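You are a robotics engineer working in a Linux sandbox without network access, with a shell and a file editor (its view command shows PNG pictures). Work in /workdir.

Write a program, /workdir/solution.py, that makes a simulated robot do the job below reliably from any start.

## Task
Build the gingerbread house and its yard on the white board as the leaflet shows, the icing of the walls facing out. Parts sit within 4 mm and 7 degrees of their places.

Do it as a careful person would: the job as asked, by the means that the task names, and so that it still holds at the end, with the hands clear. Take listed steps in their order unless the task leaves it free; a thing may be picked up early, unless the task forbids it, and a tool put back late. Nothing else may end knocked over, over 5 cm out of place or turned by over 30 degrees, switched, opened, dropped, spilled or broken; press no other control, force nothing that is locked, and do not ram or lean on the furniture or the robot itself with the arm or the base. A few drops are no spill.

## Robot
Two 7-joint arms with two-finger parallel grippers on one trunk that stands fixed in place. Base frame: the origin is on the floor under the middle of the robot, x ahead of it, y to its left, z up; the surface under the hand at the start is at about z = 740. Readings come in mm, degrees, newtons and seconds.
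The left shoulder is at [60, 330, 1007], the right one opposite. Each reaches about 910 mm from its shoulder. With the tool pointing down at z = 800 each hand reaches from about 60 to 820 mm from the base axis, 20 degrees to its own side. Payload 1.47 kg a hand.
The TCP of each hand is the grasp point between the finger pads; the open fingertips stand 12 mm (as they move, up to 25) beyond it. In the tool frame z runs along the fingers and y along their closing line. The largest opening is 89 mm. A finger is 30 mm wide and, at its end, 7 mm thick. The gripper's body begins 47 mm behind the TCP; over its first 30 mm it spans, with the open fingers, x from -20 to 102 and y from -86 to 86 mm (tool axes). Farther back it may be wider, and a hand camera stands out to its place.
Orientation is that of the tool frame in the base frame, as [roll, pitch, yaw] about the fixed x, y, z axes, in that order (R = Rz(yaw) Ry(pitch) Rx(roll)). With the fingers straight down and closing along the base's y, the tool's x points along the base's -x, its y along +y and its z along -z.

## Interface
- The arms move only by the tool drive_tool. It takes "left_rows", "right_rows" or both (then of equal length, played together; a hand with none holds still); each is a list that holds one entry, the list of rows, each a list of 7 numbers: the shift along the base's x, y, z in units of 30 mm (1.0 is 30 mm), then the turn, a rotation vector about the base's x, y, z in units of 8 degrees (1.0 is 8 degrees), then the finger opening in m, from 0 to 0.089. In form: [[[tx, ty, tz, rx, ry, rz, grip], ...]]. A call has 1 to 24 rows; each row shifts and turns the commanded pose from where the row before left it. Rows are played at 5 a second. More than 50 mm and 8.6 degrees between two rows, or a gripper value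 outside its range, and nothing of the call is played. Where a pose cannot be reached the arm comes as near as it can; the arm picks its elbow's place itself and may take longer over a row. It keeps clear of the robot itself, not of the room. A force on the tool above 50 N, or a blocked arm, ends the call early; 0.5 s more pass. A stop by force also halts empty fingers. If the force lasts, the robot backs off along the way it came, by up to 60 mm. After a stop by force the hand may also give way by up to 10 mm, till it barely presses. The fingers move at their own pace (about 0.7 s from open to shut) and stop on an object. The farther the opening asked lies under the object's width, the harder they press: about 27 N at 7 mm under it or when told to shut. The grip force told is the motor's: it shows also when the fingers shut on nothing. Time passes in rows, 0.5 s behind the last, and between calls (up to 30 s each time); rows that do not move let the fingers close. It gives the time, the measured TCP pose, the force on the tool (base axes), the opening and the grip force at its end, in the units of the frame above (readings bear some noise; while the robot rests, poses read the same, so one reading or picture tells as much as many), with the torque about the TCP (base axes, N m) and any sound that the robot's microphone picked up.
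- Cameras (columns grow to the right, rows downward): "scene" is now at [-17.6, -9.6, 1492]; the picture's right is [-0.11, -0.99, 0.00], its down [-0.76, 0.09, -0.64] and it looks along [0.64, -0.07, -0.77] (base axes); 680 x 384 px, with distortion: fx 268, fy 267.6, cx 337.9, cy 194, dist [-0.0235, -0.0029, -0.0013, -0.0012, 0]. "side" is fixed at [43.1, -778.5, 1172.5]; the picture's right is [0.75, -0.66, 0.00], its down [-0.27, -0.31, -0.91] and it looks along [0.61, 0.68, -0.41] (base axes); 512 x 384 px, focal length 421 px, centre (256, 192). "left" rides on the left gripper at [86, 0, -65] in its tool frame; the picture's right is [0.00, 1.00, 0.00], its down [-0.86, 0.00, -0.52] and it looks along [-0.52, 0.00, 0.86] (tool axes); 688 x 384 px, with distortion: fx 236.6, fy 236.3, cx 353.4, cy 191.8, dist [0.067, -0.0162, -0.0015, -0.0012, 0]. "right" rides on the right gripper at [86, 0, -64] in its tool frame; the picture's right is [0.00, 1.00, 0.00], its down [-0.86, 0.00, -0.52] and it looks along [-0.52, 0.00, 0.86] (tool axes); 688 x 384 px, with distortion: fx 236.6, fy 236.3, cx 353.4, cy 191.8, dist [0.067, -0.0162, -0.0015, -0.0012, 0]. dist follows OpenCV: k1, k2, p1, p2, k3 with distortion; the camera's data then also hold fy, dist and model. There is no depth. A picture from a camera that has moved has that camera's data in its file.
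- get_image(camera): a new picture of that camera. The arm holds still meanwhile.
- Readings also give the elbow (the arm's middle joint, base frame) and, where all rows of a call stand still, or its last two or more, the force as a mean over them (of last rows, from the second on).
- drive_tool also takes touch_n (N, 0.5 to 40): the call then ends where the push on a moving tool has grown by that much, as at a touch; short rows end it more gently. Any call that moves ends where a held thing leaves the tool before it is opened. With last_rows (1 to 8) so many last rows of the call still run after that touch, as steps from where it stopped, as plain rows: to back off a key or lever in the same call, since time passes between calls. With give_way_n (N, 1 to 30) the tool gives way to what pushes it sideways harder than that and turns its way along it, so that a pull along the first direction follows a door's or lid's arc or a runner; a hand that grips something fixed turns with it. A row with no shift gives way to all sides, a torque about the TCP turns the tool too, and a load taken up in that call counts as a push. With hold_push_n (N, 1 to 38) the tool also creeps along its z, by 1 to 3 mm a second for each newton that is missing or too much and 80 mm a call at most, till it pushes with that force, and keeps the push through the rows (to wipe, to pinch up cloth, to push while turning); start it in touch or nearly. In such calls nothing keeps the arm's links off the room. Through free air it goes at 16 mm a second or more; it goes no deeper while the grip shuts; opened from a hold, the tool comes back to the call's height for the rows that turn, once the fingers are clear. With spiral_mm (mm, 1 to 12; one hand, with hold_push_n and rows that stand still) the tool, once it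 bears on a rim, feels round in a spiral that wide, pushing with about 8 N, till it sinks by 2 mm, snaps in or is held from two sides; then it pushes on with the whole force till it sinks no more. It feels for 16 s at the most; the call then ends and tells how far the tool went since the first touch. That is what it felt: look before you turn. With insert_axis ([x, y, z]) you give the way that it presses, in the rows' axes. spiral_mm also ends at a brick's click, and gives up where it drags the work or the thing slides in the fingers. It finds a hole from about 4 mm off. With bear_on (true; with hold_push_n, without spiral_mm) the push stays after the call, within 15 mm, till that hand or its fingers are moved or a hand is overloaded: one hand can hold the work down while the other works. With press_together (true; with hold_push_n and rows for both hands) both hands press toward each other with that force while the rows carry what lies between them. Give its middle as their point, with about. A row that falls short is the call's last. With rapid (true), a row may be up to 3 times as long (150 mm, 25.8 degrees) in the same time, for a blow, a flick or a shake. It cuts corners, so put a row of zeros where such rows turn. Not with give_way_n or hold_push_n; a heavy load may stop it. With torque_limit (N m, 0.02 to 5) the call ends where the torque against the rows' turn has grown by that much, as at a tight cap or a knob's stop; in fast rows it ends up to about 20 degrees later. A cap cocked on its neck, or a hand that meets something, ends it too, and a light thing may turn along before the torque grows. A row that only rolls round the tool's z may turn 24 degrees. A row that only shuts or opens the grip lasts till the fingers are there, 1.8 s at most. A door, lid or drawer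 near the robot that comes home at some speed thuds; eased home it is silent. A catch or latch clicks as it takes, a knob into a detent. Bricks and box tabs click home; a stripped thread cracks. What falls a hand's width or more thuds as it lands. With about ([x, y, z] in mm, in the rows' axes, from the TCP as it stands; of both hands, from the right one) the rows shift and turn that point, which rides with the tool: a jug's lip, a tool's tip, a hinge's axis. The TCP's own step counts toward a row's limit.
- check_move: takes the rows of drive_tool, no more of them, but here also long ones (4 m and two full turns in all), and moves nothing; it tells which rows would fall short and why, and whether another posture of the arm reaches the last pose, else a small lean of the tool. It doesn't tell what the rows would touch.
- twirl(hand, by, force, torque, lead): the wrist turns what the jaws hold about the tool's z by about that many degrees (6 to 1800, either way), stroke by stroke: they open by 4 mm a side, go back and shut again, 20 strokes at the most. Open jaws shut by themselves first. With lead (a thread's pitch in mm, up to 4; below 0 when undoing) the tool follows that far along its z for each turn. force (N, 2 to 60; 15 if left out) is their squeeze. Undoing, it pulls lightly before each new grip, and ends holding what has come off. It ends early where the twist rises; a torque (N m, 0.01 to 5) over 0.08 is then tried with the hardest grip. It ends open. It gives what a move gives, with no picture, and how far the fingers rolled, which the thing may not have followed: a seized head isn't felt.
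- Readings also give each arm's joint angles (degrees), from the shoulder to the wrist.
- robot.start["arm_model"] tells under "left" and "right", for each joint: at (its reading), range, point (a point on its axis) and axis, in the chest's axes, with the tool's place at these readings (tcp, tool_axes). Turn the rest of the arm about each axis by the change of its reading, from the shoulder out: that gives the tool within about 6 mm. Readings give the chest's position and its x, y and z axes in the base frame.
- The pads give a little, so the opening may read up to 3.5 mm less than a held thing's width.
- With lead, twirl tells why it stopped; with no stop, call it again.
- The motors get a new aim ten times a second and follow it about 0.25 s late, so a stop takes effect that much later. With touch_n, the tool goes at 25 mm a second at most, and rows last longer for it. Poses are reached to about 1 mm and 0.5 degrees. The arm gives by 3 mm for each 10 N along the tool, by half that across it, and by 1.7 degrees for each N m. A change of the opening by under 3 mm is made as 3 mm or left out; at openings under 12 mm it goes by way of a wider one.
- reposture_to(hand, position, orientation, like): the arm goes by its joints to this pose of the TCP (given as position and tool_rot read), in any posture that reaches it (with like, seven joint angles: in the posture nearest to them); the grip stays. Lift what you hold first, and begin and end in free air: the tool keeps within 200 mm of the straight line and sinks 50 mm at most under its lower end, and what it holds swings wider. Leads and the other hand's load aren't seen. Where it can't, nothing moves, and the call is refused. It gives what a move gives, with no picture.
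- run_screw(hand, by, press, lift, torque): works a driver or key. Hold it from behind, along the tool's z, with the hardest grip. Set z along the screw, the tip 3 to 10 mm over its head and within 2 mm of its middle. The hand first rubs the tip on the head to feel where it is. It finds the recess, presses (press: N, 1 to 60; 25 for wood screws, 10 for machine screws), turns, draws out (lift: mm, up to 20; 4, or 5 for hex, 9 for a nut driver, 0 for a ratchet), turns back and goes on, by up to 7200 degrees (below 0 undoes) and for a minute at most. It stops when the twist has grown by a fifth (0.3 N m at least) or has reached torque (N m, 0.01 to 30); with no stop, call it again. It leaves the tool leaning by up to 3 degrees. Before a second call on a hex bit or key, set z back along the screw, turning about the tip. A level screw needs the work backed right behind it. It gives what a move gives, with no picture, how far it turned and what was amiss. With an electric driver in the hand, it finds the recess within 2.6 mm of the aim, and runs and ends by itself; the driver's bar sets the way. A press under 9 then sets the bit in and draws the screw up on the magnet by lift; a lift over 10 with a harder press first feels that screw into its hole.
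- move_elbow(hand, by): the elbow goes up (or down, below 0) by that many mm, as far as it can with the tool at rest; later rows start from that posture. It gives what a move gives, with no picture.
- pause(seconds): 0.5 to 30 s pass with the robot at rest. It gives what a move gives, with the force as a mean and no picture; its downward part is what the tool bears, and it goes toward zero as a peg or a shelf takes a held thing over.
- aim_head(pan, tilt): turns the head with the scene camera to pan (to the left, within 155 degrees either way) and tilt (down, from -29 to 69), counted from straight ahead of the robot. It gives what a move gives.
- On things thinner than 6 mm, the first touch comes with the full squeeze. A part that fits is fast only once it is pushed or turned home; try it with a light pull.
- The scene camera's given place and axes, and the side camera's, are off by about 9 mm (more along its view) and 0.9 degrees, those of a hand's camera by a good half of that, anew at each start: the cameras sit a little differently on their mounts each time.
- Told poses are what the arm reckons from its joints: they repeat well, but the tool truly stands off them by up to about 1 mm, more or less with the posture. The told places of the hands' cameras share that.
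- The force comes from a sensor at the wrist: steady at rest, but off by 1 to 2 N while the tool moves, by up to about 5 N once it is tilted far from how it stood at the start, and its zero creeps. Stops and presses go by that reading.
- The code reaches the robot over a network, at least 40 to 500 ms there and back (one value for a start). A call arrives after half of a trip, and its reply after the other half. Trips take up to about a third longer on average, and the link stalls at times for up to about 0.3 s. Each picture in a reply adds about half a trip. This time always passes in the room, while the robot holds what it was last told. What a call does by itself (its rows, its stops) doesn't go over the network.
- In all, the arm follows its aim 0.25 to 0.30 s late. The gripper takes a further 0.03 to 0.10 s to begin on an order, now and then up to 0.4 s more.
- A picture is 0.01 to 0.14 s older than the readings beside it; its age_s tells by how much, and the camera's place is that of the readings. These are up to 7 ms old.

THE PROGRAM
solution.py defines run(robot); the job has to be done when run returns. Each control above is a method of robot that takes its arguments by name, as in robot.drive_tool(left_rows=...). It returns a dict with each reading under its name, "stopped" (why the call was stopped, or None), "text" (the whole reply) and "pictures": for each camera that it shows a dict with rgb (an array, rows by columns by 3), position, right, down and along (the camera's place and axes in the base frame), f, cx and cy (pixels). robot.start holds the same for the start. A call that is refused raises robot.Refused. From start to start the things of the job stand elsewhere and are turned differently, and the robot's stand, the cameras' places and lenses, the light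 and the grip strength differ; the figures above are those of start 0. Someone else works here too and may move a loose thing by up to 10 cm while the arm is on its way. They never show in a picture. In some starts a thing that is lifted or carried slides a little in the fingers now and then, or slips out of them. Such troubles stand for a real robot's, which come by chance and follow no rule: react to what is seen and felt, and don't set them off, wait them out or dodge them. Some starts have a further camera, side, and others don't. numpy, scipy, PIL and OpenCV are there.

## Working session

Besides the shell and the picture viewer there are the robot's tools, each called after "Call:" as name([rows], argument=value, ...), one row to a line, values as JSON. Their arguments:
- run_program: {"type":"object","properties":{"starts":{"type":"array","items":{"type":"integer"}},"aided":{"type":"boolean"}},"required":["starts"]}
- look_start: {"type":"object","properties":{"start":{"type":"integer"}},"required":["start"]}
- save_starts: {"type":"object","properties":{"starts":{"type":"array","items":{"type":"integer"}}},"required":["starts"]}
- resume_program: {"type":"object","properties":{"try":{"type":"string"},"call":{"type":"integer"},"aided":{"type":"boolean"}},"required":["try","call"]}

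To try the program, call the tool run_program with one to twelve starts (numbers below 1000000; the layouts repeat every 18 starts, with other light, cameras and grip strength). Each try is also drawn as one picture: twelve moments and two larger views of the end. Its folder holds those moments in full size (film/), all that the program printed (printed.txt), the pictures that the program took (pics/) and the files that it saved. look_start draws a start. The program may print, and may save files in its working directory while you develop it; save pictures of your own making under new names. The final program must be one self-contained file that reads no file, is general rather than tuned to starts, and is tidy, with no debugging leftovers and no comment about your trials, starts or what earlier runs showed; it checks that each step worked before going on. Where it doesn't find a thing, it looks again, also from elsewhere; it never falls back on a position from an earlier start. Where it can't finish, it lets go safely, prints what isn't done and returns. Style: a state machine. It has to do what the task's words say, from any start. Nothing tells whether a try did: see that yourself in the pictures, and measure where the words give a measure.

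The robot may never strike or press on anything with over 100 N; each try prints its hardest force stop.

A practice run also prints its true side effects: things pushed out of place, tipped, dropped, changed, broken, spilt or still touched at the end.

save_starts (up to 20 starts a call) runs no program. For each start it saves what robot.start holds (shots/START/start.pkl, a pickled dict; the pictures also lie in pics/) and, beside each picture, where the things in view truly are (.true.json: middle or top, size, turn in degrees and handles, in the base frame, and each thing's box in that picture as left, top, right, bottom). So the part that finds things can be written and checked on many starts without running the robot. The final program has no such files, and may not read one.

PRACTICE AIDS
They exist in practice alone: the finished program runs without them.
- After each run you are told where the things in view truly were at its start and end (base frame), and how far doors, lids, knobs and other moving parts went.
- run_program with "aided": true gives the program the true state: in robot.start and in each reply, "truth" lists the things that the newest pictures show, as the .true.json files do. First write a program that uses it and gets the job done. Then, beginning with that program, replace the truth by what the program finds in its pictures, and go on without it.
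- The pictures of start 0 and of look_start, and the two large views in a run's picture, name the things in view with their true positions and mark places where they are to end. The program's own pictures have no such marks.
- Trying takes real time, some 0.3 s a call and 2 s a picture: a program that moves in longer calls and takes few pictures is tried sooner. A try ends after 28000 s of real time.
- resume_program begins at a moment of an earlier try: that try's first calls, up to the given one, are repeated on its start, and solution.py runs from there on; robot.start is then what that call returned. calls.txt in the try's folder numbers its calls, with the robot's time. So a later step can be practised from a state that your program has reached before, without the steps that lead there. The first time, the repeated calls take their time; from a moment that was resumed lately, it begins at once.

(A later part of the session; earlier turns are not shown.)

```bash
cd /workdir; cat src/55_plan.py src/60_eyes.py
```

```text
# ------------------------------------------------------------------ planning

TRANSIT_GAP = 18.0
HOPELESS = 30.0
RELAY_COST = 4.0

Plan = collections.namedtuple('Plan', 'cost arm seat grasp width back pick_turn place_turn')


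class End:
    """One end of a transfer: what it costs to have the hand there with each grasp, in each turn of the part."""

    def __init__(self, arm, shape, pose, way_out, obstacles):
        self.grasps, self.way_out, self.obstacles = grasps_of(shape), way_out, obstacles
        self.tools = (pose @ SYMMETRIES[shape])[:, None] @ self.grasps.tool
        self.backed = self.tools.copy()
        self.backed[..., 3] -= self.tools[..., 2] * self.grasps.back[:, None]
        strain = np.max([arm.strain(tools) for tools in (self.tools, shift(way_out) @ self.tools, self.backed)], axis=0)
        for width in np.unique(self.grasps.width):
            chosen = (self.grasps.width == width) & np.isfinite(strain)
            tips = np.array([(x, y, fingertip(open_for(width)), 1) for x in (-PAD_HALF_WIDTH, PAD_HALF_WIDTH)
                             for y in np.array([-1, 1]) * (open_for(width) / 2 + 7)])
            grounded = obstacles.above_ground((tips @ transposed(self.tools[chosen]))[..., :3]).min(1) <= 1
            strain[chosen] += np.where(grounded, np.inf, 0)
        self.costs = strain + weakness(shape, self.grasps, pose)

    def best(self, index, limit):
        """The least cost of a grasp with the hand's clearance counted in, and the turn that has it."""
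        best, opening = (limit, None), open_for(self.grasps.width[index])
        for turned in np.argsort(self.costs[:, index]):
            cost, tool = self.costs[turned, index], self.tools[turned, index]
            if cost >= best[0]:
                break
            gap = np.inf
            for pose in (tool, tool @ shift(0, 0, -15), tool @ shift(0, 0, -35), shift(self.way_out / 2) @ tool,
                         shift(self.way_out) @ tool, self.backed[turned, index]):
                if cost + crowding(gap) < best[0]:
                    gap = min(gap, self.obstacles.hand_gap(pose, opening))
            if cost + crowding(gap) < best[0]:
                best = (cost + crowding(gap), turned)
        return best


def crowding(gap):
    """The cost of passing so near to something."""
    return 2.0 / gap ** 1.5 if gap > 1 else np.inf


def plan_transfer(arms, pose, source, seat, obstacles, limit=HOPELESS, shunned=()):
    """The best arm and grasp to take a part from its pose at a source to a seat, or None.

    Grasps like the shunned ones, which are tool poses at the source, cost more.
    """
    shape, grasps, best = seat.shape, grasps_of(seat.shape), None
    for arm in arms:
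        pick = End(arm, shape, pose, source.way_out(), obstacles)
        place = End(arm, shape, seat.pose, seat.way_out(), obstacles)
        for tool in shunned:
            pick.costs += 3 * np.exp(5 * ((pick.tools * tool)[..., :3, :3].sum((-1, -2)) - 3))
        least = pick.costs.min(0), place.costs.min(0)
        for index in np.argsort(least[0] + least[1])[:1500]:
            if least[0][index] + least[1][index] >= limit - 0.1:
                break
            place_cost, place_turn = place.best(index, limit - least[0][index])
            pick_cost, pick_turn = pick.best(index, limit - place_cost) if place_turn is not None else (0, None)
            tool, width = grasps.tool[index], grasps.width[index]
            if pick_turn is not None and hand_gap(open_for(width), apply(inverse(tool), shape.cloud)) > 0.8:
                limit = pick_cost + place_cost
                best = Plan(limit, arm, seat, tool, width, grasps.back[index], *SYMMETRIES[shape][[pick_turn, place_turn]])
    return best


def plan_relay(arms, part, table, limit, shunned=()):
    """The first half of the cheapest way to a part's goal with a change of grip between, or None."""
    now, later = Obstacles(table.bodies(part)), Obstacles(table.bodies_at_turn(part))
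    best = None
    for seat in table.relays(part):
        second = plan_transfer(arms, seat.pose, seat, part.goal, later, min(limit - RELAY_COST, HOPELESS))
        first = second and plan_transfer(arms, part.pose, part.source(), seat, now,
                                         min(limit - RELAY_COST - second.cost, HOPELESS), shunned)
        if first:
            best, limit = first, first.cost + second.cost + RELAY_COST - 1
    return best


def plan_route(arm, goal, obstacles, opening, load=None):
    """Waypoints from the arm's pose to a goal, as low as the obstacles allow, or None."""
    def gap(tool):
        least = obstacles.hand_gap(tool, opening)
        return least if load is None else min(least, obstacles.load_gap(load.shape, tool @ load.local))

    def passable(tool):
        needed = min([TRANSIT_GAP] + [end_gap - 1 + 0.1 * length((tool - end)[:3, 3]) for end, end_gap in ends])
        return arm.spare_reach(tool) > LEAST_SPARE - 4 and gap(tool) > needed

    ends = [(end, gap(end)) for end in (arm.pose, goal)]
    routes = [[goal]]
    for rise, pull in sorted(itertools.product((0, 25, 50, 80, 120, 170), (0, 60, 130)), key=sum):
        height = max(arm.pose[2, 3], goal[2, 3]) + rise
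        up, over = (arm.within_reach(shift(0, 0, height - end[2, 3]) @ end, LEAST_SPARE + 4) for end in (arm.pose, goal))
        middle = (arm.split(up) + arm.split(over)) / 2
        middle = tool_pose(middle[:3] - pull * direction(bearing(middle[:3] - arm.shoulder)), middle[3], middle[4:])
        routes.append([up, arm.within_reach(middle, 30), over, goal])
    for route in routes:
        poses = [pose for a, b in zip([arm.pose] + route, route) for pose in arm.path(a, b, 10, 5)]
        if all(passable(pose) for start in range(4) for pose in poses[start::4]):
            return route
    return None


def viewpoints(arm, target, distance, obstacles):
    """Poses of the tool from which its camera sees a spot, each from another side."""
    outward = direction(bearing(target - arm.shoulder))
    for roll, away, aside in ((0, 30, 0), (70, 15, 0), (-70, 15, 0), (0, 12, 25), (0, 0, 0), (0, 12, -25),
                              (140, 0, 0), (-140, 0, 0)):
        pose = tool_pose((0, 0, 0), bearing(outward) + 180 + roll, np.cross(outward, Z) * away + outward * aside)
        for farther in range(0, 150, 25):
            placed = arm.within_reach(shift(target - apply(pose, (10, 0, distance + farther))) @ pose, 25)
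            if obstacles.hand_gap(placed, arm.grip) > 35:
                yield placed
                break


# ------------------------------------------------------------------ keeping track of things


def white_of(view, board):
    """The colour that the board's top has in a picture."""
    _, u, v = view.faces(BOARD, board, [])
    return np.percentile(view.rgb[v, u], 60, axis=0)


def reversed_pose(shape, pose):
    """The pose after half a turn about the shape's own upright middle line."""
    return pose @ about(shift(shape.middle), turn(Z * 180))


def as_held(part, width):
    return pinched(part.shape, part.local, np.clip((part.carrier.opening - 0.45) / width, 0.78, 1))


def measure(shape, pose, views, bodies, pivot, play, stray):
    """Sights a shape at a pose with a little play, unless it has clearly strayed from there.

    Both play and stray are sizes along and about the axes of the pivot.
    """
    poses = about(pivot, scatter(stray, 1500)) @ pose
    return likeliest(sight(shape, pose, views, play, bodies, pivot, (5, 3, 2)),
                     search(shape, poses, views, np.array(stray) / 3, bodies, pivot, tries=2))


class Eyes:
    """Brings the table's beliefs into line with pictures."""

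    def __init__(self, table):
        self.table, self.semblance = table, np.eye(4)

    def model(self, carrier):
        """The board or a rack with its parts as one shape, its height, and the bodies that may hide it."""
        shape, members = self.table.load(carrier)
        return shape, BOARD_TOP if carrier.shape is BOARD else RACK_TOP, self.table.bodies(*members, *self.table.trays)

    def discover(self, carrier, view):
        """Finds the board or a rack anywhere in the scene camera's picture."""
        shape, height, bodies = self.model(carrier)
        shape = BOARD if carrier.shape is BOARD else shape
        tint = {BOARD: Colour.WHITE, HOUSE_RACK: Colour.BISCUIT, YARD_RACK: Colour.PALE}[carrier.shape]
        poses = guesses(shape, tint, [view], [shift(0, 0, height)], count=60000)
        found = search(shape, poses[poses[:, 1, 0] < -0.4], [view], (12, 12, 6, 0.5, 0.5, 4), bodies)
        if found.support > 0.55:
            carrier.put(rested(found.pose, height))

    def discover_leaflet(self, view):
        behind = shift(self.table.board.pose[:2, 3] + (220, 0), TABLE) @ turn(Z * -90)
        found = search(LEAFLET, behind @ scatter((90, 70, 0, 0, 0, 12), 15000), [view], (12, 12, 1, 0.3, 0.3, 4))
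        if found.support > 0.55:
            self.table.leaflet.put(rested(found.pose, TABLE))

    def follow(self, carrier, views, astray=0.0):
        """Measures the board or a rack anew; astray is how far it may be from where it was."""
        before, (shape, height, bodies) = carrier.pose, self.model(carrier)
        start = rested(before, height)
        if astray:
            poses = start @ scatter((astray, astray, 0, 0, 0, 1 + astray / 5), int(300 * astray))
            start = rested(search(shape, poses, views, (7, 7, 2, 0.2, 0.2, 2.5), bodies, tries=3).pose, height)
        if carrier.shape is BOARD:
            carrier.put(start)
            shape, bodies = BOARD, self.table.bodies(carrier)
        found = fit(shape, start, views, (3, 3, 0.2 if shape is BOARD else 0.05, 0.03, 0.03, 1), bodies,
                    reaches=(7, 4, 2.5, 2))
        good = found.support > (0.7 if shape is BOARD else 0.52) and found.samples > 80
        carrier.put(found.pose if good else before)
        return good

    def recognise(self, part, views, trusting=False):
        """Sights a part about where it is believed to be and measures it anew; tells whether it shows there.

        If trusting, a part in a seat is taken to be in it or gone, and not askew.
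        """
        shape, pose, bodies = part.shape, part.pose, self.table.bodies(part)
        play = (0.2, 0.2, 0.1, 0.5, 0.1, 0.5)
        if not part.seat:
            found = measure(shape, pose, views, bodies, shift(part.middle), (3, 3, 0.05, 0.05, 0.05, 3), (15, 15, 0, 0, 0, 12))
        elif trusting:
            found = sight(shape, pose, views, play, bodies, pose, (5, 3, 2))
        else:
            found = measure(shape, pose, views, bodies, pose, play, (4, 4, 5, 6, 6, 6))
        if convincing(found):
            self.table.register(part, found.pose)
        return found

    def note_grip(self, part, view, width):
        """Notes where a part, whose place in the fingers is known, seems to be from that hand's camera."""
        found = sight(as_held(part, width), part.pose, [view], (1, 0.5, 1.5, 0.1, 0.7, 0.1), self.table.bodies(part),
                      part.carrier.pose, (5, 3, 2))
        self.semblance = inverse(part.pose) @ found.pose if found.support > 0.5 else np.eye(4)

    def slid_pose(self, part, views, width):
        """The pose of a part in the fingers if it has slid or turned there, else None.

        The first of the views is that of the hand which holds it.
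        """
        arm, shape = part.carrier, as_held(part, width)
        semblance, slack = (self.semblance, (1.2, 1.2)) if len(views) == 1 else (np.eye(4), (2.5, 2))
        swivel = 5.0 * (part.shape is ROOF)
        found = measure(shape, part.pose @ semblance, views, self.table.bodies(part) + views[0].fingers, arm.pose,
                        np.array([3, 0.5, 3, 0.3 + swivel, 3, 0.3 + swivel]) * 0.1 * len(views) ** 2,
                        (3, 0, 8, swivel, 8, swivel))
        pose = found.pose @ inverse(semblance)
        return pose if found.support > 0.5 and not within(shape, pose, part.pose, *slack) else None

    def spot(self, part, views, near=None, radius=0.0):
        """Looks for a part in its seats, standing, lying or leaning: anywhere, or within a radius of a place."""
        shape, bodies = part.shape, self.table.bodies(part)
        known = [body for body in bodies if body[0] is LEAFLET or body[0] in RESTS]

        def among(rests, tilt, count):
            rests = [grounded(shape, rest, height) for rest in rests for height in (TABLE + 2, BOARD_TOP + 1)]
            poses = guesses(shape, Colour.STRIPED if shape is CANE else shape.skin_colour[0], views, rests, known, count, near, radius)
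            return search(shape, poses, views, (4, 4, 2 + tilt / 3, tilt, tilt, 6), bodies)

        seats = [seat.pose for seat in (part.goal, *self.table.free_slots(part))
                 if near is None or length((seat.pose[:3, 3] - near)[:2]) < radius + shape.radius]
        sightings = [sight(shape, pose, views, (1, 1, 1, 1, 1, 1), bodies) for pose in seats]
        sightings = sorted(sightings + [among(RESTS[shape][:1], 0.3, 12000)], key=merit)[-1:]
        if near is not None:
            wobbles = scatter((0, 0, 0, 25, 25, 0), 90)
            leaning = [wobble @ rest for wobble, rest in zip(wobbles, itertools.cycle(RESTS[shape]))]
            askew = [pose @ about(shift(shape.middle), scatter((5, 5, 8, 10, 10, 8), 4000)) for pose in seats]
            sightings += [among(RESTS[shape], 0.5, 25000), among(leaning, 6, 40000)]
            sightings += [search(shape, np.vstack(askew), views, (3, 3, 3, 4, 4, 4), bodies)] if askew else []
        found = likeliest(*sightings)
        if found.pose is not None and shape is ROOF:
            found = max(found, sight(shape, reversed_pose(shape, found.pose), views, (3, 3, 2, 1, 1, 3), bodies), key=merit)
        if convincing(found):
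            self.table.register(part, found.pose)
            self.read_icing(part, views)
        return convincing(found)

    def face_colours(self, part, views, side, columns, rows):
        """The colours that the pictures show at a grid of spots on the front (-1) or back (1) of a plate."""
        points = apply(part.pose, [(x, 3.5 * side, z) for x in columns for z in rows])
        colours = [np.zeros((0, 3))]
        for view in views:
            facing = points[unit(view.eye - points) @ part.pose[:3, 1] * side > 0.3]
            u, v = np.int32(view.project(facing[view.sees(facing, self.table.bodies(part))]) + 0.5).T
            colours.append(view.rgb[v, u] + 4)
        return np.vstack(colours)

    def read_icing(self, part, views):
        """Turns the belief about a gable or a wall round if its icing is on the other side."""
        def icing(side):
            red, _, blue = self.face_colours(part, views, side, np.arange(-34, 35, 1.5), np.arange(24, 61, 1.5)).T
            return np.mean(blue > 0.55 * red) if len(red) > 300 else 0.025

        if part.shape in (GABLE, WALL) and icing(1) > icing(-1):
            self.table.register(part, reversed_pose(part.shape, part.pose))

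    def door_on(self, gable, views):
        """Above zero if a gable shows the red door, below if it doesn't, and zero if its front isn't seen."""
        middle, beside = (self.face_colours(gable, views, -1, columns, range(30, 49, 2))
                          for columns in (range(-8, 9, 2), (-27, -25, -23, -21, 21, 23, 25, 27)))
        if min(len(middle), len(beside)) < 20:
            return 0.0
        return np.median(np.log(middle[:, 0] / middle[:, 1])) - np.median(np.log(beside[:, 0] / beside[:, 1])) - 0.3
```

```bash
cd /workdir; cat src/70_job.py
```

```text
# ------------------------------------------------------------------ the job

State = enum.Enum('State', 'ORIENT CALIBRATE SURVEY CHOOSE SEEK PLAN APPROACH GRASP CARRY SHOW RETREAT AIM '
                           'INSERT GIVE_UP RELEASE CHECK INSPECT FINISH DONE')
# Pan and tilt of the head for another look.
GLANCES = [(0, 50), (28, 48), (-28, 48), (0, 38), (0, 62)]
# Places to look at for a part that isn't found.
SWEEP = [np.array([x, y, TABLE]) for y in (130, -130, 400, -400) for x in (480, 720)]
# Offsets along and across a part to try when it lands on the rim of its seat.
FEELING = [(0, 0), (0, 0), (0, 1.5), (0, -1.5), (2.5, 0), (-2.5, 0), (0, 3), (0, -3),
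           (2.5, 1.5), (-2.5, -1.5), (-2.5, 1.5), (2.5, -1.5)]
LOOKOUT = 45.0
AWKWARD = 12.0


class Builder:
    """The state machine. Each state is a method of the same name that returns the next state."""

    def __init__(self, robot):
        self.robot, self.table = robot, Table()
        self.arms = [Arm(robot, side) for side in ('left', 'right')]
        self.eyes = Eyes(self.table)
        self.scene_correction, self.scene_white = np.eye(4), (1, 1, 1)
        self.part = self.job = self.way_back = self.last_seen = self.just_found = None
        self.early, self.shunned = [], collections.defaultdict(list)
        self.tries, self.stage_tries = collections.Counter(), collections.Counter()

    # ---- helpers

    def again(self, what, most):
        """Counts a try at something with the present part; tells whether it is still allowed."""
        self.tries[what, self.part] += 1
        return self.tries[what, self.part] <= most

    def load_of(self, arm):
        return next((part for part in self.table.parts if part.carrier is arm), None)

    def travel(self, arm, goal):
        """Takes a hand and its load through free air to a goal, with the other hand out of its way."""
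        for other in self.arms:
            if other is not arm and goal is not arm.home:
                self.park(other)
        load = self.load_of(arm)
        route = plan_route(arm, goal, Obstacles(self.table.bodies(load)), max(arm.grip, arm.opening), load)
        return route is not None and arm.move(*route)

    def park(self, arm):
        if max(apart(arm.pose, arm.home)) > 15:
            if self.table.board.pose is not None and not self.travel(arm, arm.home):
                arm.move(arm.within_reach(shift(0, 0, max(0, 960 - arm.pose[2, 3])) @ arm.pose, 20), touch_n=10)
            arm.reposture(arm.home)

    def overview(self):
        for arm in self.arms[::-1]:
            self.park(arm)
        picture = self.robot.get_image(camera='scene')['pictures']['scene']
        return View(picture, told_camera(picture) @ self.scene_correction, self.scene_white)

    def look_at(self, spot, distance, count, arm=None):
        """Pictures of a spot from several sides."""
        arm, views = arm or min(self.arms, key=lambda arm: length(spot - arm.shoulder)), []
        arm.grip = 20.0
        for pose in viewpoints(arm, spot, distance, Obstacles(self.table.bodies())):
            if len(views) < count and self.travel(arm, pose):
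                views.append(arm.look())
        return views

    def review(self):
        """Looks from the head whether the board or a rack has been moved; returns the picture."""
        scene = self.overview()
        for carrier in (self.table.board, *self.table.racks):
            before = carrier.pose
            if self.eyes.follow(carrier, [scene], 50) and within(carrier.shape, before, carrier.pose, 14, 4):
                carrier.put(before)
        return scene

    def find(self, part, views, near=None):
        """Finds a part in the pictures or else in new ones from elsewhere, and makes sure of it from close by."""
        views = list(views)
        for place in SWEEP + [None]:
            if self.eyes.spot(part, views, near, 130):
                guess = part.middle
                close = self.look_at(guess, 120, 3)
                part.lose()
                if close and self.eyes.spot(part, close, guess, 25):
                    return True
                views += close
            if place is not None:
                views, near = views[-6:] + self.look_at(place, 220, 2), place
        return False

    def holding(self):
        return self.job.arm.squeeze > 2 and self.job.arm.opening > self.job.width - 4.5

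    def tool_at(self, height, along=0.0, across=0.0):
        """The tool's pose that holds the part so high over its seat."""
        return self.job.seat.pose @ shift(along, across, height) @ self.job.place_turn @ inverse(self.part.local)

    def height(self):
        """How high the part is over its seat."""
        return (self.job.arm.pose - self.tool_at(0))[:3, 3] @ self.job.seat.axis

    def missing(self):
        """The part isn't where it was believed to be."""
        self.last_seen = np.r_[self.part.middle[:2], BOARD_TOP]
        self.part.lose()
        return State.SEEK

    def needs_showing(self, view):
        """Follows the part in the fingers. A thin one is seen edge-on there, which can't tell how it has slid."""
        pose = self.eyes.slid_pose(self.part, [view], self.job.width)
        if pose is not None and self.job.width > 10:
            self.part.put(pose, self.job.arm)
        return pose is not None and self.job.width < 10 and self.stage_tries['show'] < 2

    def follow_seat(self, view, astray=0.0):
        """Measures what the part goes onto; tells whether that was found."""
        carrier = self.job.seat.carrier
        carrier = carrier and (carrier.carrier or carrier)
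        return not carrier or self.eyes.follow(carrier, [view]) or bool(astray) and self.eyes.follow(carrier, [view], astray)

    # ---- getting to know the table

    def orient(self):
        """Finds the board, the racks and the leaflet roughly, from the head."""
        table = self.table
        for thing in (table.board, table.leaflet, *table.racks):
            thing.put(None)
        for glance in [None] + GLANCES:
            if glance:
                self.robot.aim_head(pan=glance[0], tilt=glance[1])
            view = self.overview()
            if table.board.pose is None:
                self.eyes.discover(table.board, view)
            if table.board.pose is not None:
                if self.scene_white == (1, 1, 1):
                    self.scene_white = tuple(white_of(view, table.board.pose))
                    view = self.overview()
                for rack in table.racks:
                    if rack.pose is None:
                        self.eyes.discover(rack, view)
                if table.leaflet.pose is None:
                    self.eyes.discover_leaflet(view)
            if all(thing.pose is not None for thing in (table.leaflet, *table.racks)):
                break
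        if any(rack.pose is None for rack in table.racks):
            return State.FINISH
        self.robot.aim_head(pan=bearing(table.board.middle), tilt=50)
        return State.CALIBRATE

    def calibrate(self):
        """Learns from the board how the cameras really sit."""
        board = self.table.board
        for arm in self.arms:
            arm.forget_calibration()
            views, fits = [], []
            for view in self.look_at(board.pose[:3, 3], 140, 6, arm):
                poses = board.pose @ scatter((14, 14, 10, 0, 0, 2.5), 2500)
                pose = search(BOARD, poses, [view], (9, 9, 9, 0.5, 0.5, 2), tries=3).pose
                found = fit(BOARD, pose, [view], (5, 5, 5, 2, 2, 2), pivot=pose)
                if found.support > 0.8:
                    views.append(view)
                    fits.append(found)
            correction, pose, misfits = calibrate(views, fits) if len(views) > 3 else (None, None, [np.inf])
            if max(misfits) > 5:
                self.park(arm)
                return State.ORIENT if self.again('calibrate', 4) else State.FINISH
            arm.mount = inverse(pads_offset(views, correction, arm.opening)) @ arm.mount @ correction
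            arm.white = np.mean([white_of(view, found.pose) for view, found in zip(views, fits)], 0)
            board.put(pose)
        return State.SURVEY

    def survey(self):
        """Measures the racks, tells the gables and their sides apart, and finds the loose parts."""
        table, scene = self.table, self.overview()
        seen = search(BOARD, table.board.pose @ scatter((14, 14, 5, 0, 0, 1), 2000), [scene], (8, 8, 4, 0.4, 0.4, 1))
        if seen.support > 0.7 and within(BOARD, seen.pose, table.board.pose, 35, 3):
            correction = inverse(scene.pose) @ table.board.pose @ inverse(seen.pose) @ scene.pose
            scene.pose, self.scene_correction = scene.pose @ correction, self.scene_correction @ correction
            self.eyes.discover_leaflet(scene)
        views = []
        for rack in table.racks:
            close = self.look_at(apply(rack.pose, (0, -70, 0)), 210, 3)
            if not close or not self.eyes.follow(rack, close, 14):
                self.overview()
                return State.ORIENT if self.again('survey', 2) else State.FINISH
            views += close
        self.sort_gables(views)
        loose = [part for part in table.parts if part.seat is None]
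        if not all(self.find(part, [scene] + views) for part in loose):
            return State.FINISH
        left, right = [part for part in loose if part.shape is ROOF]
        if left.pose[1, 3] < right.pose[1, 3]:
            left.local, right.local = right.local, left.local
        self.early = [part for part in loose if part.shape is not ROOF and not plan_transfer(
            self.arms, part.pose, part.source(), part.goal, Obstacles(table.bodies_at_turn(part)), AWKWARD)]
        return State.CHOOSE

    def sort_gables(self, views):
        for part in self.table.parts:
            self.eyes.read_icing(part, views)
        door, window = [part for part in self.table.parts if part.shape is GABLE]
        if not self.eyes.door_on(door, views) and not self.eyes.door_on(window, views):
            views = self.look_at(door.carrier.middle, 180, 8)
        if self.eyes.door_on(door, views) < self.eyes.door_on(window, views):
            door.local, door.seat, window.local, window.seat = window.local, window.seat, door.local, door.seat

    # ---- one part after the other

    def choose(self):
        """Takes the leaflet's next step, once the parts that the house would shut in are out of the way."""
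        self.part = next(iter(self.early + [part for part in self.table.parts if not part.done]), None)
        return State.PLAN if self.part else State.INSPECT

    def seek(self):
        if not self.again('seek', 8):
            return State.FINISH
        scene, views = self.review(), self.look_at(self.last_seen, 190, 3)
        for carrier in (self.table.board, *self.table.racks):
            if views and length(carrier.middle - self.last_seen) < 250:
                self.eyes.follow(carrier, views, 8)
        self.just_found = self.part
        return State.CHOOSE if self.find(self.part, [scene] + views, self.last_seen) else State.FINISH

    def plan(self):
        part, shunned = self.part, self.shunned[self.part]
        if not self.again('plan', 16):
            return State.FINISH
        self.job = part not in self.early and plan_transfer(
            self.arms, part.pose, part.source(), part.goal, Obstacles(self.table.bodies(part)), shunned=shunned)
        if not self.job or self.job.cost > AWKWARD:
            self.job = plan_relay(self.arms, part, self.table, self.job.cost if self.job else np.inf, shunned) or self.job
        if not self.job and part in self.early:
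            self.early.remove(part)
            return State.CHOOSE
        return State.APPROACH if self.job else State.FINISH

    def approach(self):
        """Goes to just before the grasp and makes sure that the part is there."""
        part, job, arm = self.part, self.job, self.job.arm
        arm.grip, planned, seat = open_for(job.width), part.pose, part.seat
        before = planned @ job.pick_turn @ job.grasp @ shift(0, 0, -job.back)
        if not self.travel(arm, before):
            self.shunned[part].append(before)
            self.park(arm)
            return State.PLAN
        view = arm.look()
        steady = part.carrier is None or self.eyes.follow(part.carrier, [view])
        if not (steady and convincing(self.eyes.recognise(part, [view], True))) and self.just_found is not part:
            return self.missing()
        if part.seat is not seat or not within(part.shape, planned, part.pose, 5, 5):
            return State.PLAN if part.seat is seat else self.missing()
        self.just_found = None
        return State.GRASP

    def grasp(self):
        """Goes in by touch, shuts the jaws, and lifts the part clear of where it stood."""
        part, job, arm, source = self.part, self.job, self.job.arm, self.part.source()
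        tool = part.pose @ job.pick_turn @ job.grasp
        before = tool @ shift(0, 0, -job.back)
        if arm.settle(before) and (arm.settle(tool, stride=3, touch_n=4) or max(apart(arm.pose, tool)) < 2.5):
            miss = step_between(tool, arm.pose)
            arm.set_grip(shut_for(job.width))
            if self.holding() and arm.opening < job.width + 2:
                self.way_back = job._replace(seat=source, place_turn=inverse(source.pose) @ part.pose @ job.pick_turn)
                part.carrier, part.seat = arm, None
                part.local = inverse(job.grasp @ motion(miss * (1, 0, 1, 0, 1, 0)))
                self.stage_tries.clear()
                self.eyes.note_grip(part, arm.look(), job.width)
                arm.move(shift(source.way_out()) @ arm.pose, stride=5, touch_n=15)
                return State.CARRY
            arm.set_grip(open_for(job.width))
        self.shunned[part].append(tool)
        arm.move(before, stride=5, touch_n=8)
        return self.missing()

    def carry(self):
        """Takes the part to a lookout over its seat and finds the seat from there."""
        arm = self.job.arm
        if self.holding():
            if self.needs_showing(arm.look()):
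                return State.SHOW
            lookout = arm.within_reach(shift(Z * LOOKOUT) @ self.tool_at(self.job.seat.entry + HOVER), LEAST_SPARE + 4)
            if self.travel(arm, lookout) and self.holding() and self.follow_seat(arm.look(), 45):
                return State.AIM
        if not self.holding():
            return self.missing()
        self.stage_tries['carry'] += 1
        return State.RETREAT if self.stage_tries['carry'] < 4 else State.GIVE_UP

    def show(self):
        """Holds the part up to the other hand's camera, which sees from the side how it sits in the fingers."""
        part, arm = self.part, self.job.arm
        other = self.arms[arm is self.arms[0]]
        self.stage_tries['show'] += 1
        lean = np.r_[arm.split(arm.pose)[4:] @ turn(Z * (arm.split(arm.pose)[3] - 180))[:3, :3]]
        if self.travel(arm, tool_pose((390, 70 * arm.sign, 1020), 180, lean)) and self.holding():
            side_on = tool_pose((0, 0, 0), 90 * arm.sign, 55 * arm.sign * X)
            other.grip = 89.0
            if other.move(shift(part.middle - apply(side_on, (10, 0, 170))) @ side_on):
                views = [arm.look(), other.look()]
                pose = self.eyes.slid_pose(part, views, self.job.width)
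                if pose is not None:
                    part.put(pose, arm)
                self.eyes.note_grip(part, views[0], self.job.width)
            other.move(other.home)
        return State.CARRY

    def retreat(self):
        """Takes the arm back with its load, for a fresh posture and a look from the head."""
        if self.travel(self.job.arm, self.job.arm.home):
            self.review()
        return State.CARRY

    def aim(self):
        """Holds the part just over its seat and measures both there."""
        arm, height = self.job.arm, self.job.seat.entry + HOVER
        self.stage_tries['aim'] += 1
        if self.stage_tries['aim'] > len(FEELING) + 8:
            return State.GIVE_UP
        hover = self.tool_at(height)
        route = plan_route(arm, hover, Obstacles(self.table.bodies(self.part)), arm.opening, self.part) or [hover]
        arrived = arm.move(*route, stride=5, touch_n=6)
        if not self.holding():
            return self.missing()
        if not arrived:
            arm.move(shift(Z * 20) @ arm.pose, stride=5, touch_n=15)
            return State.SHOW if self.stage_tries['show'] < 4 else State.CARRY
        view = arm.look()
        if self.needs_showing(view):
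            return State.SHOW
        self.follow_seat(view)
        return State.INSERT if max(apart(hover, self.tool_at(height))) < 4 else State.AIM

    def insert(self):
        """Lowers the part by touch until it bears on the bottom of its seat."""
        part, seat, arm = self.part, self.job.seat, self.job.arm
        offset, touched = FEELING[self.stage_tries['insert']], False
        self.stage_tries['insert'] += 1
        for height in [seat.entry + 4] + [height for height in (33, 16) if height < seat.entry]:
            if not arm.settle(self.tool_at(height, *offset), part.local[:3, 3], stride=3, touch_n=4):
                break
        for force in (3.5, 7):
            if self.holding() and self.height() > 1.5:
                arm.move(shift(-seat.axis * (self.height() + 6)) @ arm.pose, stride=1.4, touch_n=force)
                touched |= bool(arm.stopped)
        if not self.holding():
            return self.missing()
        if touched and abs(self.height()) < 4.5:
            return State.RELEASE
        arm.move(shift(seat.axis * (seat.entry + HOVER - self.height())) @ arm.pose, stride=4, touch_n=15)
        if self.stage_tries['insert'] in (1, 6) and self.job.width < 10:
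            return State.SHOW
        return State.AIM if self.stage_tries['insert'] < len(FEELING) else State.GIVE_UP

    def give_up(self):
        """Takes the part back to where it came from, or else sets it down."""
        part, job, arm = self.part, self.job, self.job.arm
        if job is not self.way_back:
            self.shunned[part].append(self.way_back.seat.pose @ self.way_back.place_turn @ job.grasp)
            self.job = self.way_back
            self.stage_tries.clear()
            return State.CARRY
        self.let_go(arm)
        return self.missing()

    def let_go(self, arm):
        """Lowers the load until it bears on something, and opens the jaws there."""
        part = self.load_of(arm)
        drop = apply(part.pose, part.shape.edge)[:, 2].min() - TABLE
        arm.move(shift(-Z * (drop + 3)) @ arm.pose, stride=4, touch_n=3)
        part.put(part.pose)
        arm.set_grip(open_for(self.job.width))
        arm.move(arm.pose @ shift(0, 0, -self.job.back), stride=5, touch_n=8)

    def release(self):
        part, job, arm = self.part, self.job, self.job.arm
        arm.set_grip(open_for(job.width))
        self.table.register(part, job.seat.pose @ job.place_turn)
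        arm.move(arm.pose @ shift(0, 0, -job.back), stride=5, touch_n=6)
        if part in self.early:
            self.early.remove(part)
        return State.CHECK

    def check(self):
        """Looks whether the part stayed where it was put; in doubt also from other sides."""
        part, arm, seat, pose = self.part, self.job.arm, self.part.seat, self.part.pose
        views = []
        for more in (lambda: [arm.look()], lambda: self.look_at(part.middle, 130, 2, arm)):
            self.table.register(part, pose)
            views += more()
            if part.carrier:
                self.eyes.follow(part.carrier, views)
            if convincing(self.eyes.recognise(part, views)) and part.seat is seat:
                return State.CHOOSE
        return self.missing()

    # ---- the end

    def inspect(self):
        """Looks over the finished work from several sides."""
        if self.again('inspect', 3):
            board = self.table.board
            views = self.look_at(apply(board.pose, (0, 0, 40)), 170, 3)
            if views and self.eyes.follow(board, views, 10):
                for self.part in [part for part in self.table.parts if not self.table.bears(part)]:
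                    found = self.eyes.recognise(self.part, views)
                    if not self.part.done or found.samples > 60 and found.support < 0.35:
                        return self.missing()
        return State.FINISH

    def finish(self):
        for arm in self.arms:
            if self.load_of(arm):
                self.let_go(arm)
            self.park(arm)
        return State.DONE


def run(robot):
    builder, state = Builder(robot), State.ORIENT
    while state is not State.DONE:
        try:
            state = getattr(builder, state.name.lower())()
        except robot.Refused as refusal:
            print(f'Refused while in {state.name}: {refusal}')
            state = State.DONE if state is State.FINISH else State.FINISH
    undone = [part.name for part in builder.table.parts if not part.done]
    print('Not in place: ' + ', '.join(undone) if undone else 'The house and its yard are built.')
```

```bash
cd /workdir; cat src/27_hand.py src/30_view.py src/33_fit.py src/35_search.py
```

```text
# ------------------------------------------------------------------ the hand

PAD_HALF_WIDTH = 15.5


def fingertip(opening):
    """How far the fingertips stand beyond the TCP."""
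    return np.sqrt(55 ** 2 - (opening / 2 - 8.6) ** 2) - 30


@functools.lru_cache(None)
def hand_sections(opening):
    """The hand in the tool frame as convex outlines in y and z, each with its span in x."""
    inner, tip = opening / 2, fingertip(opening)
    pivot, joint = np.array([35, -91]), np.array([inner + 26.4, tip - 61])
    link = unit(joint - pivot)
    knuckle = pivot + 46 * link + 27 * np.array([link[1], -link[0]])
    finger = [((-PAD_HALF_WIDTH, PAD_HALF_WIDTH), rectangle(inner + 3.5, tip - 19.5, 7, 39)),
              ((-10, 10), rectangle(inner + 10.5, tip - 25.5, 7, 33)),
              ((-8, 8), [(inner + 15, tip - 42), joint + (6, 1), joint - (0, 8), (inner + 4, tip - 50)]),
              ((-8, 8), [joint + (4, 3), joint - (4, 0), knuckle + 2 * link, knuckle - 2 * link, pivot + (8, -6)]),
              ((-15, 15), [(inner + 4, tip - 45), (inner + 11, tip - 40), (inner + 17, tip - 47), (27, -78), (13, -78)])]
    body = [((-27, 27), rectangle(0, -85, 110, 76)), ((-45, 45), rectangle(0, -190, 100, 140)),
            ((70, 110), rectangle(0, -73, 50, 50)), ((27, 80), rectangle(0, -105, 50, 40)),
            ((-60, -27), rectangle(0, -99, 60, 42))]
    sections = [(span, np.array(outline, float) * (side, 1)) for span, outline in finger for side in (-1, 1)] + body
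    return [(span, cv2.convexHull(np.float32(outline))[:, 0].astype(float)) for span, outline in sections]


def extruded(sections, spacing):
    return Shape([(Colour.OTHER, loft(*[np.insert(outline, 0, x, axis=1) for x in span]))
                  for span, outline in sections], spacing)


def pads_shape(opening):
    return extruded(hand_sections(opening)[:2], 1.0)


@functools.lru_cache(None)
def finger_shape(opening):
    return extruded(hand_sections(opening)[:10], 8.0)


@functools.lru_cache(None)
def hand_corners(opening):
    return np.vstack([np.insert(outline, 0, x, axis=1) for span, outline in hand_sections(opening) for x in span])


def hand_gap(opening, points):
    """About the least distance from the hand to points in the tool frame; below zero inside it."""
    least = np.inf
    for (low, high), outline in hand_sections(round(opening)):
        across = np.maximum(low - points[:, 0], points[:, 0] - high)
        sides = unit(np.roll(outline, -1, 0) - outline)[:, ::-1] * (1, -1)
        within = (points[:, 1:] @ sides.T - (outline * sides).sum(1)).max(1)
        gaps = np.where((across > 0) & (within > 0), np.hypot(across, within), np.maximum(across, within))
        least = min(least, gaps.min(initial=np.inf))
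    return least


# ------------------------------------------------------------------ pictures


WEAK_STEP = 0.22
# From and to which hue each colour runs, and between which strengths it begins to count.
HUES = {Colour.BISCUIT: (36, 61, 0.42, 0.6), Colour.PALE: (60, 74, 0.45, 0.65), Colour.GREEN: (100, 140, 0.25, 0.45),
        Colour.BRICK: (16, 31, 0.55, 0.8), Colour.RED: (3, 16, 0.9, 1.25), Colour.YELLOW: (79, 92, 0.6, 0.95),
        Colour.PURPLE: (-70, -35, 0.25, 0.45), Colour.TRAY: (0, 16, 0.25, 0.4)}


def told_camera(picture):
    left, _, right = np.linalg.svd(np.array([picture['right'], picture['down'], picture['along']], float).T)
    return frame(picture['position'], left @ right)


class View:
    """A picture with its camera's pose; for a hand's camera also the tool's pose and opening."""

    def __init__(self, picture, pose, white, tool=None, opening=0.0):
        self.pose = pose
        self.fingers = [] if tool is None else [(finger_shape(round(opening)), tool)]
        self.focal = np.array([picture['f'], picture.get('fy', picture['f'])], float)
        self.centre = np.array([picture['cx'], picture['cy']]) - 0.4
        self.distortion = np.array(picture.get('dist', np.zeros(5)), float)
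        self.rgb = np.float32(picture['rgb'] / np.array(white) * np.mean(white))
        self.size = np.array(self.rgb.shape[1::-1])
        self._cues = {}

    @property
    def eye(self):
        return self.pose[:3, 3]

    def project(self, points):
        """Pixels of points in the base frame; far outside the picture for what the lens can't see."""
        local = (points - self.eye) @ self.pose[:3, :3]
        depth = np.maximum(local[..., 2], 1e-3)
        x, y = local[..., 0] / depth, local[..., 1] / depth
        k1, k2, p1, p2, k3 = self.distortion
        r = np.minimum(x * x + y * y, 3.2)
        radial = 1 + r * (k1 + r * (k2 + r * k3))
        return np.stack([x * radial + 2 * p1 * x * y + p2 * (r + 2 * x * x),
                         y * radial + 2 * p2 * x * y + p1 * (r + 2 * y * y)], -1) * self.focal + self.centre

    def rays(self, pixels):
        flat = (np.asarray(pixels, float).reshape(-1, 1, 2) - self.centre) / self.focal
        flat = cv2.undistortPoints(flat, np.eye(3), self.distortion)[:, 0]
        return unit(np.c_[flat, np.ones(len(flat))] @ self.pose[:3, :3].T)

    def at_height(self, pixels, z):
        rays = self.rays(pixels)
        return self.eye + rays * ((z - self.eye[2]) / np.minimum(rays[:, 2], -1e-3))[:, None]

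    def ground(self):
        """For each pixel, row by row, the spot that it shows a little over the table."""
        return np.float32(self.at_height(np.indices(self.size[::-1])[::-1].reshape(2, -1).T, BOARD_TOP)[:, :2])

    def contains(self, pixels, margin=4):
        return ((pixels > margin) & (pixels < self.size - 1 - margin)).all(-1)

    def sees(self, points, bodies):
        """Which points are in the picture and hidden neither by the fingers nor by one of the bodies."""
        seen = self.contains(self.project(points))
        for shape, pose in (*bodies, *self.fingers):
            back = inverse(pose)
            seen[seen] = ~shape.hides(apply(back, self.eye), apply(back, points[seen]))
        return seen

    def outline(self, shape, pose, bodies):
        """Indices of the edge samples of a shape that should show."""
        towards = unit(apply(inverse(pose), self.eye) - shape.edge)
        a, b = (towards * shape.normal_a).sum(1), (towards * shape.normal_b).sum(1)
        shown = np.flatnonzero((a * b < 0) | (shape.crease & (np.minimum(a, b) > 0.08)))
        return shown[self.sees(apply(pose, shape.edge[shown]), [(shape, pose), *bodies])]

    def faces(self, shape, pose, bodies):
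        """Which of a shape's face samples should show, and their columns and rows."""
        points = apply(pose, shape.skin)
        seen = (unit(apply(inverse(pose), self.eye) - shape.skin) * shape.skin_normal).sum(1) > 0.25
        seen[seen] = self.sees(points[seen], [(shape, pose), *bodies])
        return seen, *np.int32(self.project(points[seen]) + 0.5).T

    def beside(self, bodies):
        """A mask of the pixels that none of the bodies takes up."""
        mask = np.ones(self.rgb.shape[:2], np.uint8)
        for shape, pose in bodies:
            corners = apply(pose, shape.triangles[:, :3])
            for triangle in self.project(corners[((corners - self.eye) @ self.pose[:3, 2]).min(1) > 10]):
                cv2.fillConvexPoly(mask, np.int32(triangle.clip(-3000, 3000) + 0.5), 0)
        return cv2.erode(mask, np.ones((3, 3), np.uint8))

    def contrast(self):
        """Channels in which a step means much the same in light and in shade."""
        red, green, blue = np.moveaxis(np.sqrt(self.rgb + 10), -1, 0)
        return np.dstack([(red + green + blue) / 3, red - green, (red + green) / 2 - blue])

    def likeness(self):
        """For each pixel, how much it looks like each Colour, from 0 to 1."""
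        red, green, blue = np.moveaxis(cv2.GaussianBlur(self.rgb, (0, 0), 0.7) + 4, -1, 0)
        warm, yellow = np.log(red / green), np.log(green / blue)
        hue, vivid = np.degrees(np.arctan2(yellow, warm)), np.hypot(warm, yellow)
        bright = np.maximum(np.maximum(red, green), blue)

        def ramp(value, none, full):
            return np.clip((value - none) / (full - none), 0, 1)

        maps = np.zeros(self.rgb.shape[:2] + (len(Colour),), np.float32)
        for colour, (low, high, dull, rich) in HUES.items():
            maps[..., colour] = (ramp(hue, low - 4, low) * ramp(hue, high + 4, high) * ramp(vivid, dull, rich)
                                 * ramp(bright, 22, 36))
        maps[..., Colour.WHITE] = ramp(vivid, 0.22, 0.12) * ramp(bright, 70, 110)
        stripes = cv2.blur(maps[..., [Colour.WHITE, Colour.TRAY]], (9, 9)).min(2)
        maps[..., Colour.STRIPED] = ramp(stripes, 0.02, 0.12) * (1 - maps[..., Colour.PALE])
        return maps

    def clear(self):
        """Where the picture isn't taken up by the fingers."""
        mask = self.beside(self.fingers)
        mask[[0, -1]] = mask[:, [0, -1]] = 0
        return mask

    def cues(self, blur):
        """Smoothed maps for searching: the doubled edge direction in two channels, then the colours."""
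        if blur not in self._cues:
            smooth = cv2.GaussianBlur(self.contrast, (0, 0), 0.7)
            dx, dy = (cv2.Sobel(smooth, cv2.CV_32F, *order) / 8 for order in ((1, 0), (0, 1)))
            doubled = np.dstack([(dy * dy - dx * dx).sum(2), -2 * (dx * dy).sum(2)])
            doubled /= (dx * dx + dy * dy).sum(2, keepdims=True) + WEAK_STEP ** 2
            ridges = cv2.GaussianBlur(doubled, (0, 0), blur) - cv2.GaussianBlur(doubled, (0, 0), 2 + 3 * blur)
            self._cues[blur] = np.dstack([ridges * (1.3 + 0.5 * blur), cv2.GaussianBlur(self.likeness, (0, 0), blur / 2)])
        return self._cues[blur]

    def steps(self, pixels, along, reach):
        """The three clearest steps across the direction along at each pixel: offsets and strengths."""
        across = along[:, ::-1] * (-1, 1)
        offsets = np.arange(-reach - 2.5, reach + 2.6, 0.5)
        profile = 0
        for aside in (-1, 0, 1):
            spots = ((pixels + aside * along)[:, None] + across[:, None] * offsets[:, None]).astype(np.float32)
            profile = profile + cv2.remap(self.contrast, spots, None, cv2.INTER_CUBIC, borderMode=cv2.BORDER_REPLICATE)
        slope = np.linalg.norm(gaussian_filter1d(profile, 1.3, axis=1, order=1), axis=2)[:, 4:-4] * 2 / 3
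        before, here, after = slope[:, :-2], slope[:, 1:-1], slope[:, 2:]
        peaks = np.where((here >= before) & (here > after), here, 0)
        places = offsets[5:-5] + 0.25 * np.clip((before - after) / np.minimum(before + after - 2 * here, -1e-6), -1, 1)
        best = np.argsort(-peaks, 1)[:, :3]
        return across, np.take_along_axis(places, best, 1), np.take_along_axis(peaks, best, 1)


# ------------------------------------------------------------------ fitting shapes to pictures

Fit = collections.namedtuple('Fit', 'pose information support samples')


def fit(shape, pose, views, spread, bodies=(), pivot=None, reaches=(4, 2.5, 2)):
    """Moves a shape so that its edges lie on the pictures' edges.

    spread tells how far it may have moved along and about the axes of the pivot (if none is given:
    the base's axes, through its middle); bodies may hide it.
    The result's support is the share of its visible edges that the pictures confirm.
    """
    start = shift(apply(pose, shape.middle)) if pivot is None else pivot
    pose, local = start, inverse(start) @ pose
    prior = np.diag(1 / np.square(np.maximum(spread, 1e-3)))
    nudges = np.array([motion(0.01 * step) for step in np.eye(6)])
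    information, agreement = prior, []
    for reach in reaches:
        matches = []
        for view in views:
            shown = view.outline(shape, pose @ local, bodies)
            if len(shown):
                points = apply(local, shape.edge[shown])
                pixels = view.project(apply(pose, points))
                along = view.project(apply(pose @ local, shape.edge[shown] + shape.along[shown])) - pixels
                across, offsets, strengths = view.steps(pixels, unit(along), reach)
                clarity = strengths ** 2 / (strengths ** 2 + WEAK_STEP ** 2) * strengths / (strengths[:, :1] + 1e-6)
                weight = np.minimum(np.linalg.norm(along, axis=1), 1)
                matches.append((view, points, across, (pixels * across).sum(1)[:, None] + offsets, clarity, weight))
        for width in np.geomspace(reach * 0.6, max(reach * 0.25, 0.6), 4):
            information, pull, agreement = prior.copy(), -prior @ step_between(start, pose), []
            for view, points, across, found, clarity, weight in matches:
                here = (view.project(apply(pose, points)) * across).sum(1)
                slopes = np.array([(view.project(apply(pose @ nudge, points)) * across).sum(1) - here
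                                   for nudge in nudges]).T / 0.01
                errors = found - here[:, None]
                trust = clarity * np.exp(-0.5 * (errors / width) ** 2)
                trust *= weight[:, None] / (trust.sum(1, keepdims=True) + 0.3)
                information += slopes.T @ (slopes * trust.sum(1, keepdims=True))
                pull += slopes.T @ (trust * errors).sum(1)
                agreement.append(np.c_[(clarity * np.exp(-0.5 * errors ** 2)).max(1) * weight, weight])
            pose = pose @ motion(1.3 * np.linalg.solve(information, pull))
    confirmed, samples = np.vstack(agreement).sum(0) if agreement else (0.0, 0.0)
    return Fit(pose @ local, information - prior, float(confirmed / max(samples, 1)), float(samples))


def calibrate(views, fits):
    """Finds how a hand's camera really sits, from the board as it was fitted in several pictures.

    Returns the correction to the camera's pose, the board's pose, and each picture's misfit.
    """
    first = rested(fits[0].pose, BOARD_TOP)
    arm_noise = np.diag(np.square([0.3, 0.3, 0.3, 0.08, 0.08, 0.08]))
    scales = [np.linalg.cholesky(np.linalg.inv(np.linalg.inv(found.information + 1e-3 * np.eye(6)) + arm_noise)).T
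              for found in fits]

    def board(guess):
        return first @ motion(np.r_[guess[6:9], 0, 0, guess[9]])

    def misfits(guess):
        return np.array([scale @ step_between(board(guess), about(view.pose, motion(guess[:6])) @ found.pose)
                         for view, found, scale in zip(views, fits, scales)])

    spread = (6, 6, 12, 1, 1, 1, 50, 50, 0.2, 10)
    best = least_squares(lambda guess: np.r_[misfits(guess).ravel(), guess / spread], np.zeros(10)).x
    return motion(best[:6]), board(best), np.linalg.norm(misfits(best), axis=1)


def pads_offset(views, correction, opening):
    """The step from the told TCP to the middle between the pads, from pictures with the same opening."""
    views = [copy.copy(view) for view in views]
    for view in views:
        view.pose, view.fingers = inverse(view.fingers[0][1]) @ view.pose @ correction, []
    found = fit(pads_shape(opening), np.eye(4), views, (1, 2, 1, 0, 0, 0), pivot=np.eye(4), reaches=(6, 4, 2.5, 2))
    return shift(0, np.clip(found.pose[1, 3], -2, 2), 0)


# ------------------------------------------------------------------ searching pictures for shapes

DICE = np.random.default_rng(0)
Sighting = collections.namedtuple('Sighting', 'pose support colour samples')


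def scatter(spread, count):
    """Random small motions; spread gives their sizes along and about the axes."""
    steps = DICE.normal(size=(count, 6)) * spread
    poses = np.tile(np.eye(4), (count, 1, 1))
    poses[:, :3, 3], poses[:, :3, :3] = steps[:, :3], Rotation.from_rotvec(steps[:, 3:], degrees=True).as_matrix()
    return poses


def resemblance(shape, poses, views, blur, count):
    """A quick score for each of many poses, from so many samples of the shape's edges and faces."""
    edge, skin = (np.linspace(0, len(samples) - 1, count).astype(int) for samples in (shape.edge, shape.skin))
    axes, places = transposed(poses[:, :3, :3]), poses[:, None, :3, 3]
    points = np.vstack([shape.edge[edge], shape.edge[edge] + shape.along[edge], shape.skin[skin]]) @ axes + places
    score = np.zeros(len(poses))
    for view in views:
        eye = ((view.eye - places) @ poses[:, :3, :3])[:, 0]
        a, b, front = (eye @ normals.T > (normals * samples).sum(1) for normals, samples in (
            (shape.normal_a[edge], shape.edge[edge]), (shape.normal_b[edge], shape.edge[edge]),
            (shape.skin_normal[skin], shape.skin[skin])))
        pixels = view.project(points)
        u, v = np.moveaxis(np.clip(pixels + 0.5, 0, view.size - 1).astype(int), -1, 0)
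        along = unit(pixels[:, count:-count] - pixels[:, :count])
        cues, clear = view.cues(blur), view.clear[v, u]
        lined = (cues[v[:, :count], u[:, :count], 0] * (2 * along[..., 0] ** 2 - 1)
                 + cues[v[:, :count], u[:, :count], 1] * 2 * along[..., 0] * along[..., 1])
        tinted = cues[v[:, -count:], u[:, -count:], 2 + shape.skin_colour[skin]]
        showing = (a != b) + 0.4 * (a & b & shape.crease[edge])
        score += ((lined - 0.15) * showing * clear[:, :count]).sum(1) / np.maximum(showing.sum(1), 1)
        score += ((tinted - 0.4) * front * clear[:, -count:]).sum(1) / np.maximum(front.sum(1), 1)
    return score


def guesses(shape, colour, views, rests, bodies=(), count=20000, near=None, radius=0.0):
    """Poses that put a shape onto pixels of one of its colours which the bodies don't explain.

    rests are the shape's poses before any turn about the vertical or level shift.
    The poses lie anywhere on the table, or about within a radius of the place near.
    """
    weights = []
    for view in views:
        weight = (view.likeness[..., colour] * view.clear * view.beside(bodies)).ravel().astype(float) ** 2 + 1e-9
        if near is not None:
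            weight *= 1e-9 + (np.linalg.norm(view.ground - near[:2], axis=1) < radius + shape.radius)
        weights.append(weight)
    poses = []
    for view, weight in zip(views, weights):
        share = 1 + int(count * weight.sum() / sum(map(np.sum, weights)))
        v, u = np.divmod(DICE.choice(len(weight), share, p=weight / weight.sum()), view.size[0])
        some = scatter((0, 0, 0, 0, 0, 1e4), share) @ np.array(rests)[DICE.integers(len(rests), size=share)]
        spots = shape.skin[DICE.choice(np.flatnonzero((shape.skin_colour == colour) | (shape is CANE)), share)]
        spots = np.einsum('nij,nj->ni', some[:, :3, :3], spots) + some[:, :3, 3]
        some[:, :3, 3] += view.at_height(np.c_[u, v], spots[:, 2]) - spots
        poses.append(some)
    poses = np.vstack(poses)
    return poses[(np.abs(poses[:, :2, 3] - (600, 0)) < (400, 800)).all(1)]


def sight(shape, pose, views, spread, bodies=(), pivot=None, reaches=(4, 2.5, 2)):
    """Fits a shape, and tells also how much of it shows its proper colour."""
    found, tints = fit(shape, pose, views, spread, bodies, pivot, reaches), [np.zeros(0)]
    for view in views:
        seen, u, v = view.faces(shape, found.pose, bodies)
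        tints.append(view.likeness[v, u, shape.skin_colour[seen]])
    tints = np.hstack(tints)
    return Sighting(found.pose, found.support, float(tints.sum() / max(len(tints), 1)), found.samples)


def search(shape, poses, views, spread, bodies=(), pivot=None, tries=4):
    """The best sighting that grows out of the given poses; spread and pivot are those of fit."""
    if not len(poses):
        return Sighting(None, 0.0, 0.0, 0.0)
    nearest = min(length(apply(poses[0], shape.middle) - view.eye) for view in views)
    blurs = [6, 3, 1.5] if 240 * shape.radius / nearest > 110 else [3, 1.5, 1]
    for count, keep in ((30, 2500), (100, 400)):
        if len(poses) > keep:
            scores = [resemblance(shape, poses[i:i + 2000], views, blurs[0], count) for i in range(0, len(poses), 2000)]
            poses = poses[np.argsort(-np.hstack(scores))[:keep]]
    corners = np.array([(*shape.low, 1), (*shape.high, 1), (shape.low[0], *shape.high[1:], 1)])
    climbed = []
    while len(poses) and len(climbed) < 3 * tries:
        pose = poses[0]
        poses = poses[np.linalg.norm(corners @ transposed(poses - pose), axis=2).max(1) > 0.25 * shape.radius + 5]
        for blur, scale in zip(np.repeat(blurs, 3), np.geomspace(1, 0.12, 9)):
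            centre = shift(apply(pose, shape.middle)) if pivot is None else pivot
            trials = np.vstack([[pose], about(centre, scatter(np.array(spread) * scale, 60)) @ pose])
            scores = resemblance(shape, trials, views, blur, 160)
            pose = trials[scores.argmax()]
        climbed.append((scores.max(), pose))
    sightings = []
    for _, pose in sorted(climbed, key=lambda pair: -pair[0]):
        if len(sightings) < tries and all(max(apart(pose, other.pose)) > 4 for other in sightings):
            sightings.append(sight(shape, pose, views, spread, bodies, pivot, (blurs[0] + 1, 3, 2.5, 2)))
    return max(sightings, key=merit)


def merit(sighting):
    return (sighting.support + 0.5 * min(sighting.colour, 0.75)) * sighting.samples / (sighting.samples + 12)


def likeliest(*sightings):
    """The first sighting, unless a later one is clearly better."""
    return functools.reduce(lambda a, b: b if merit(b) > merit(a) + 0.07 else a, sightings)


def convincing(sighting):
    return sighting.support > 0.5 and sighting.colour > 0.2 and sighting.samples > 25
```

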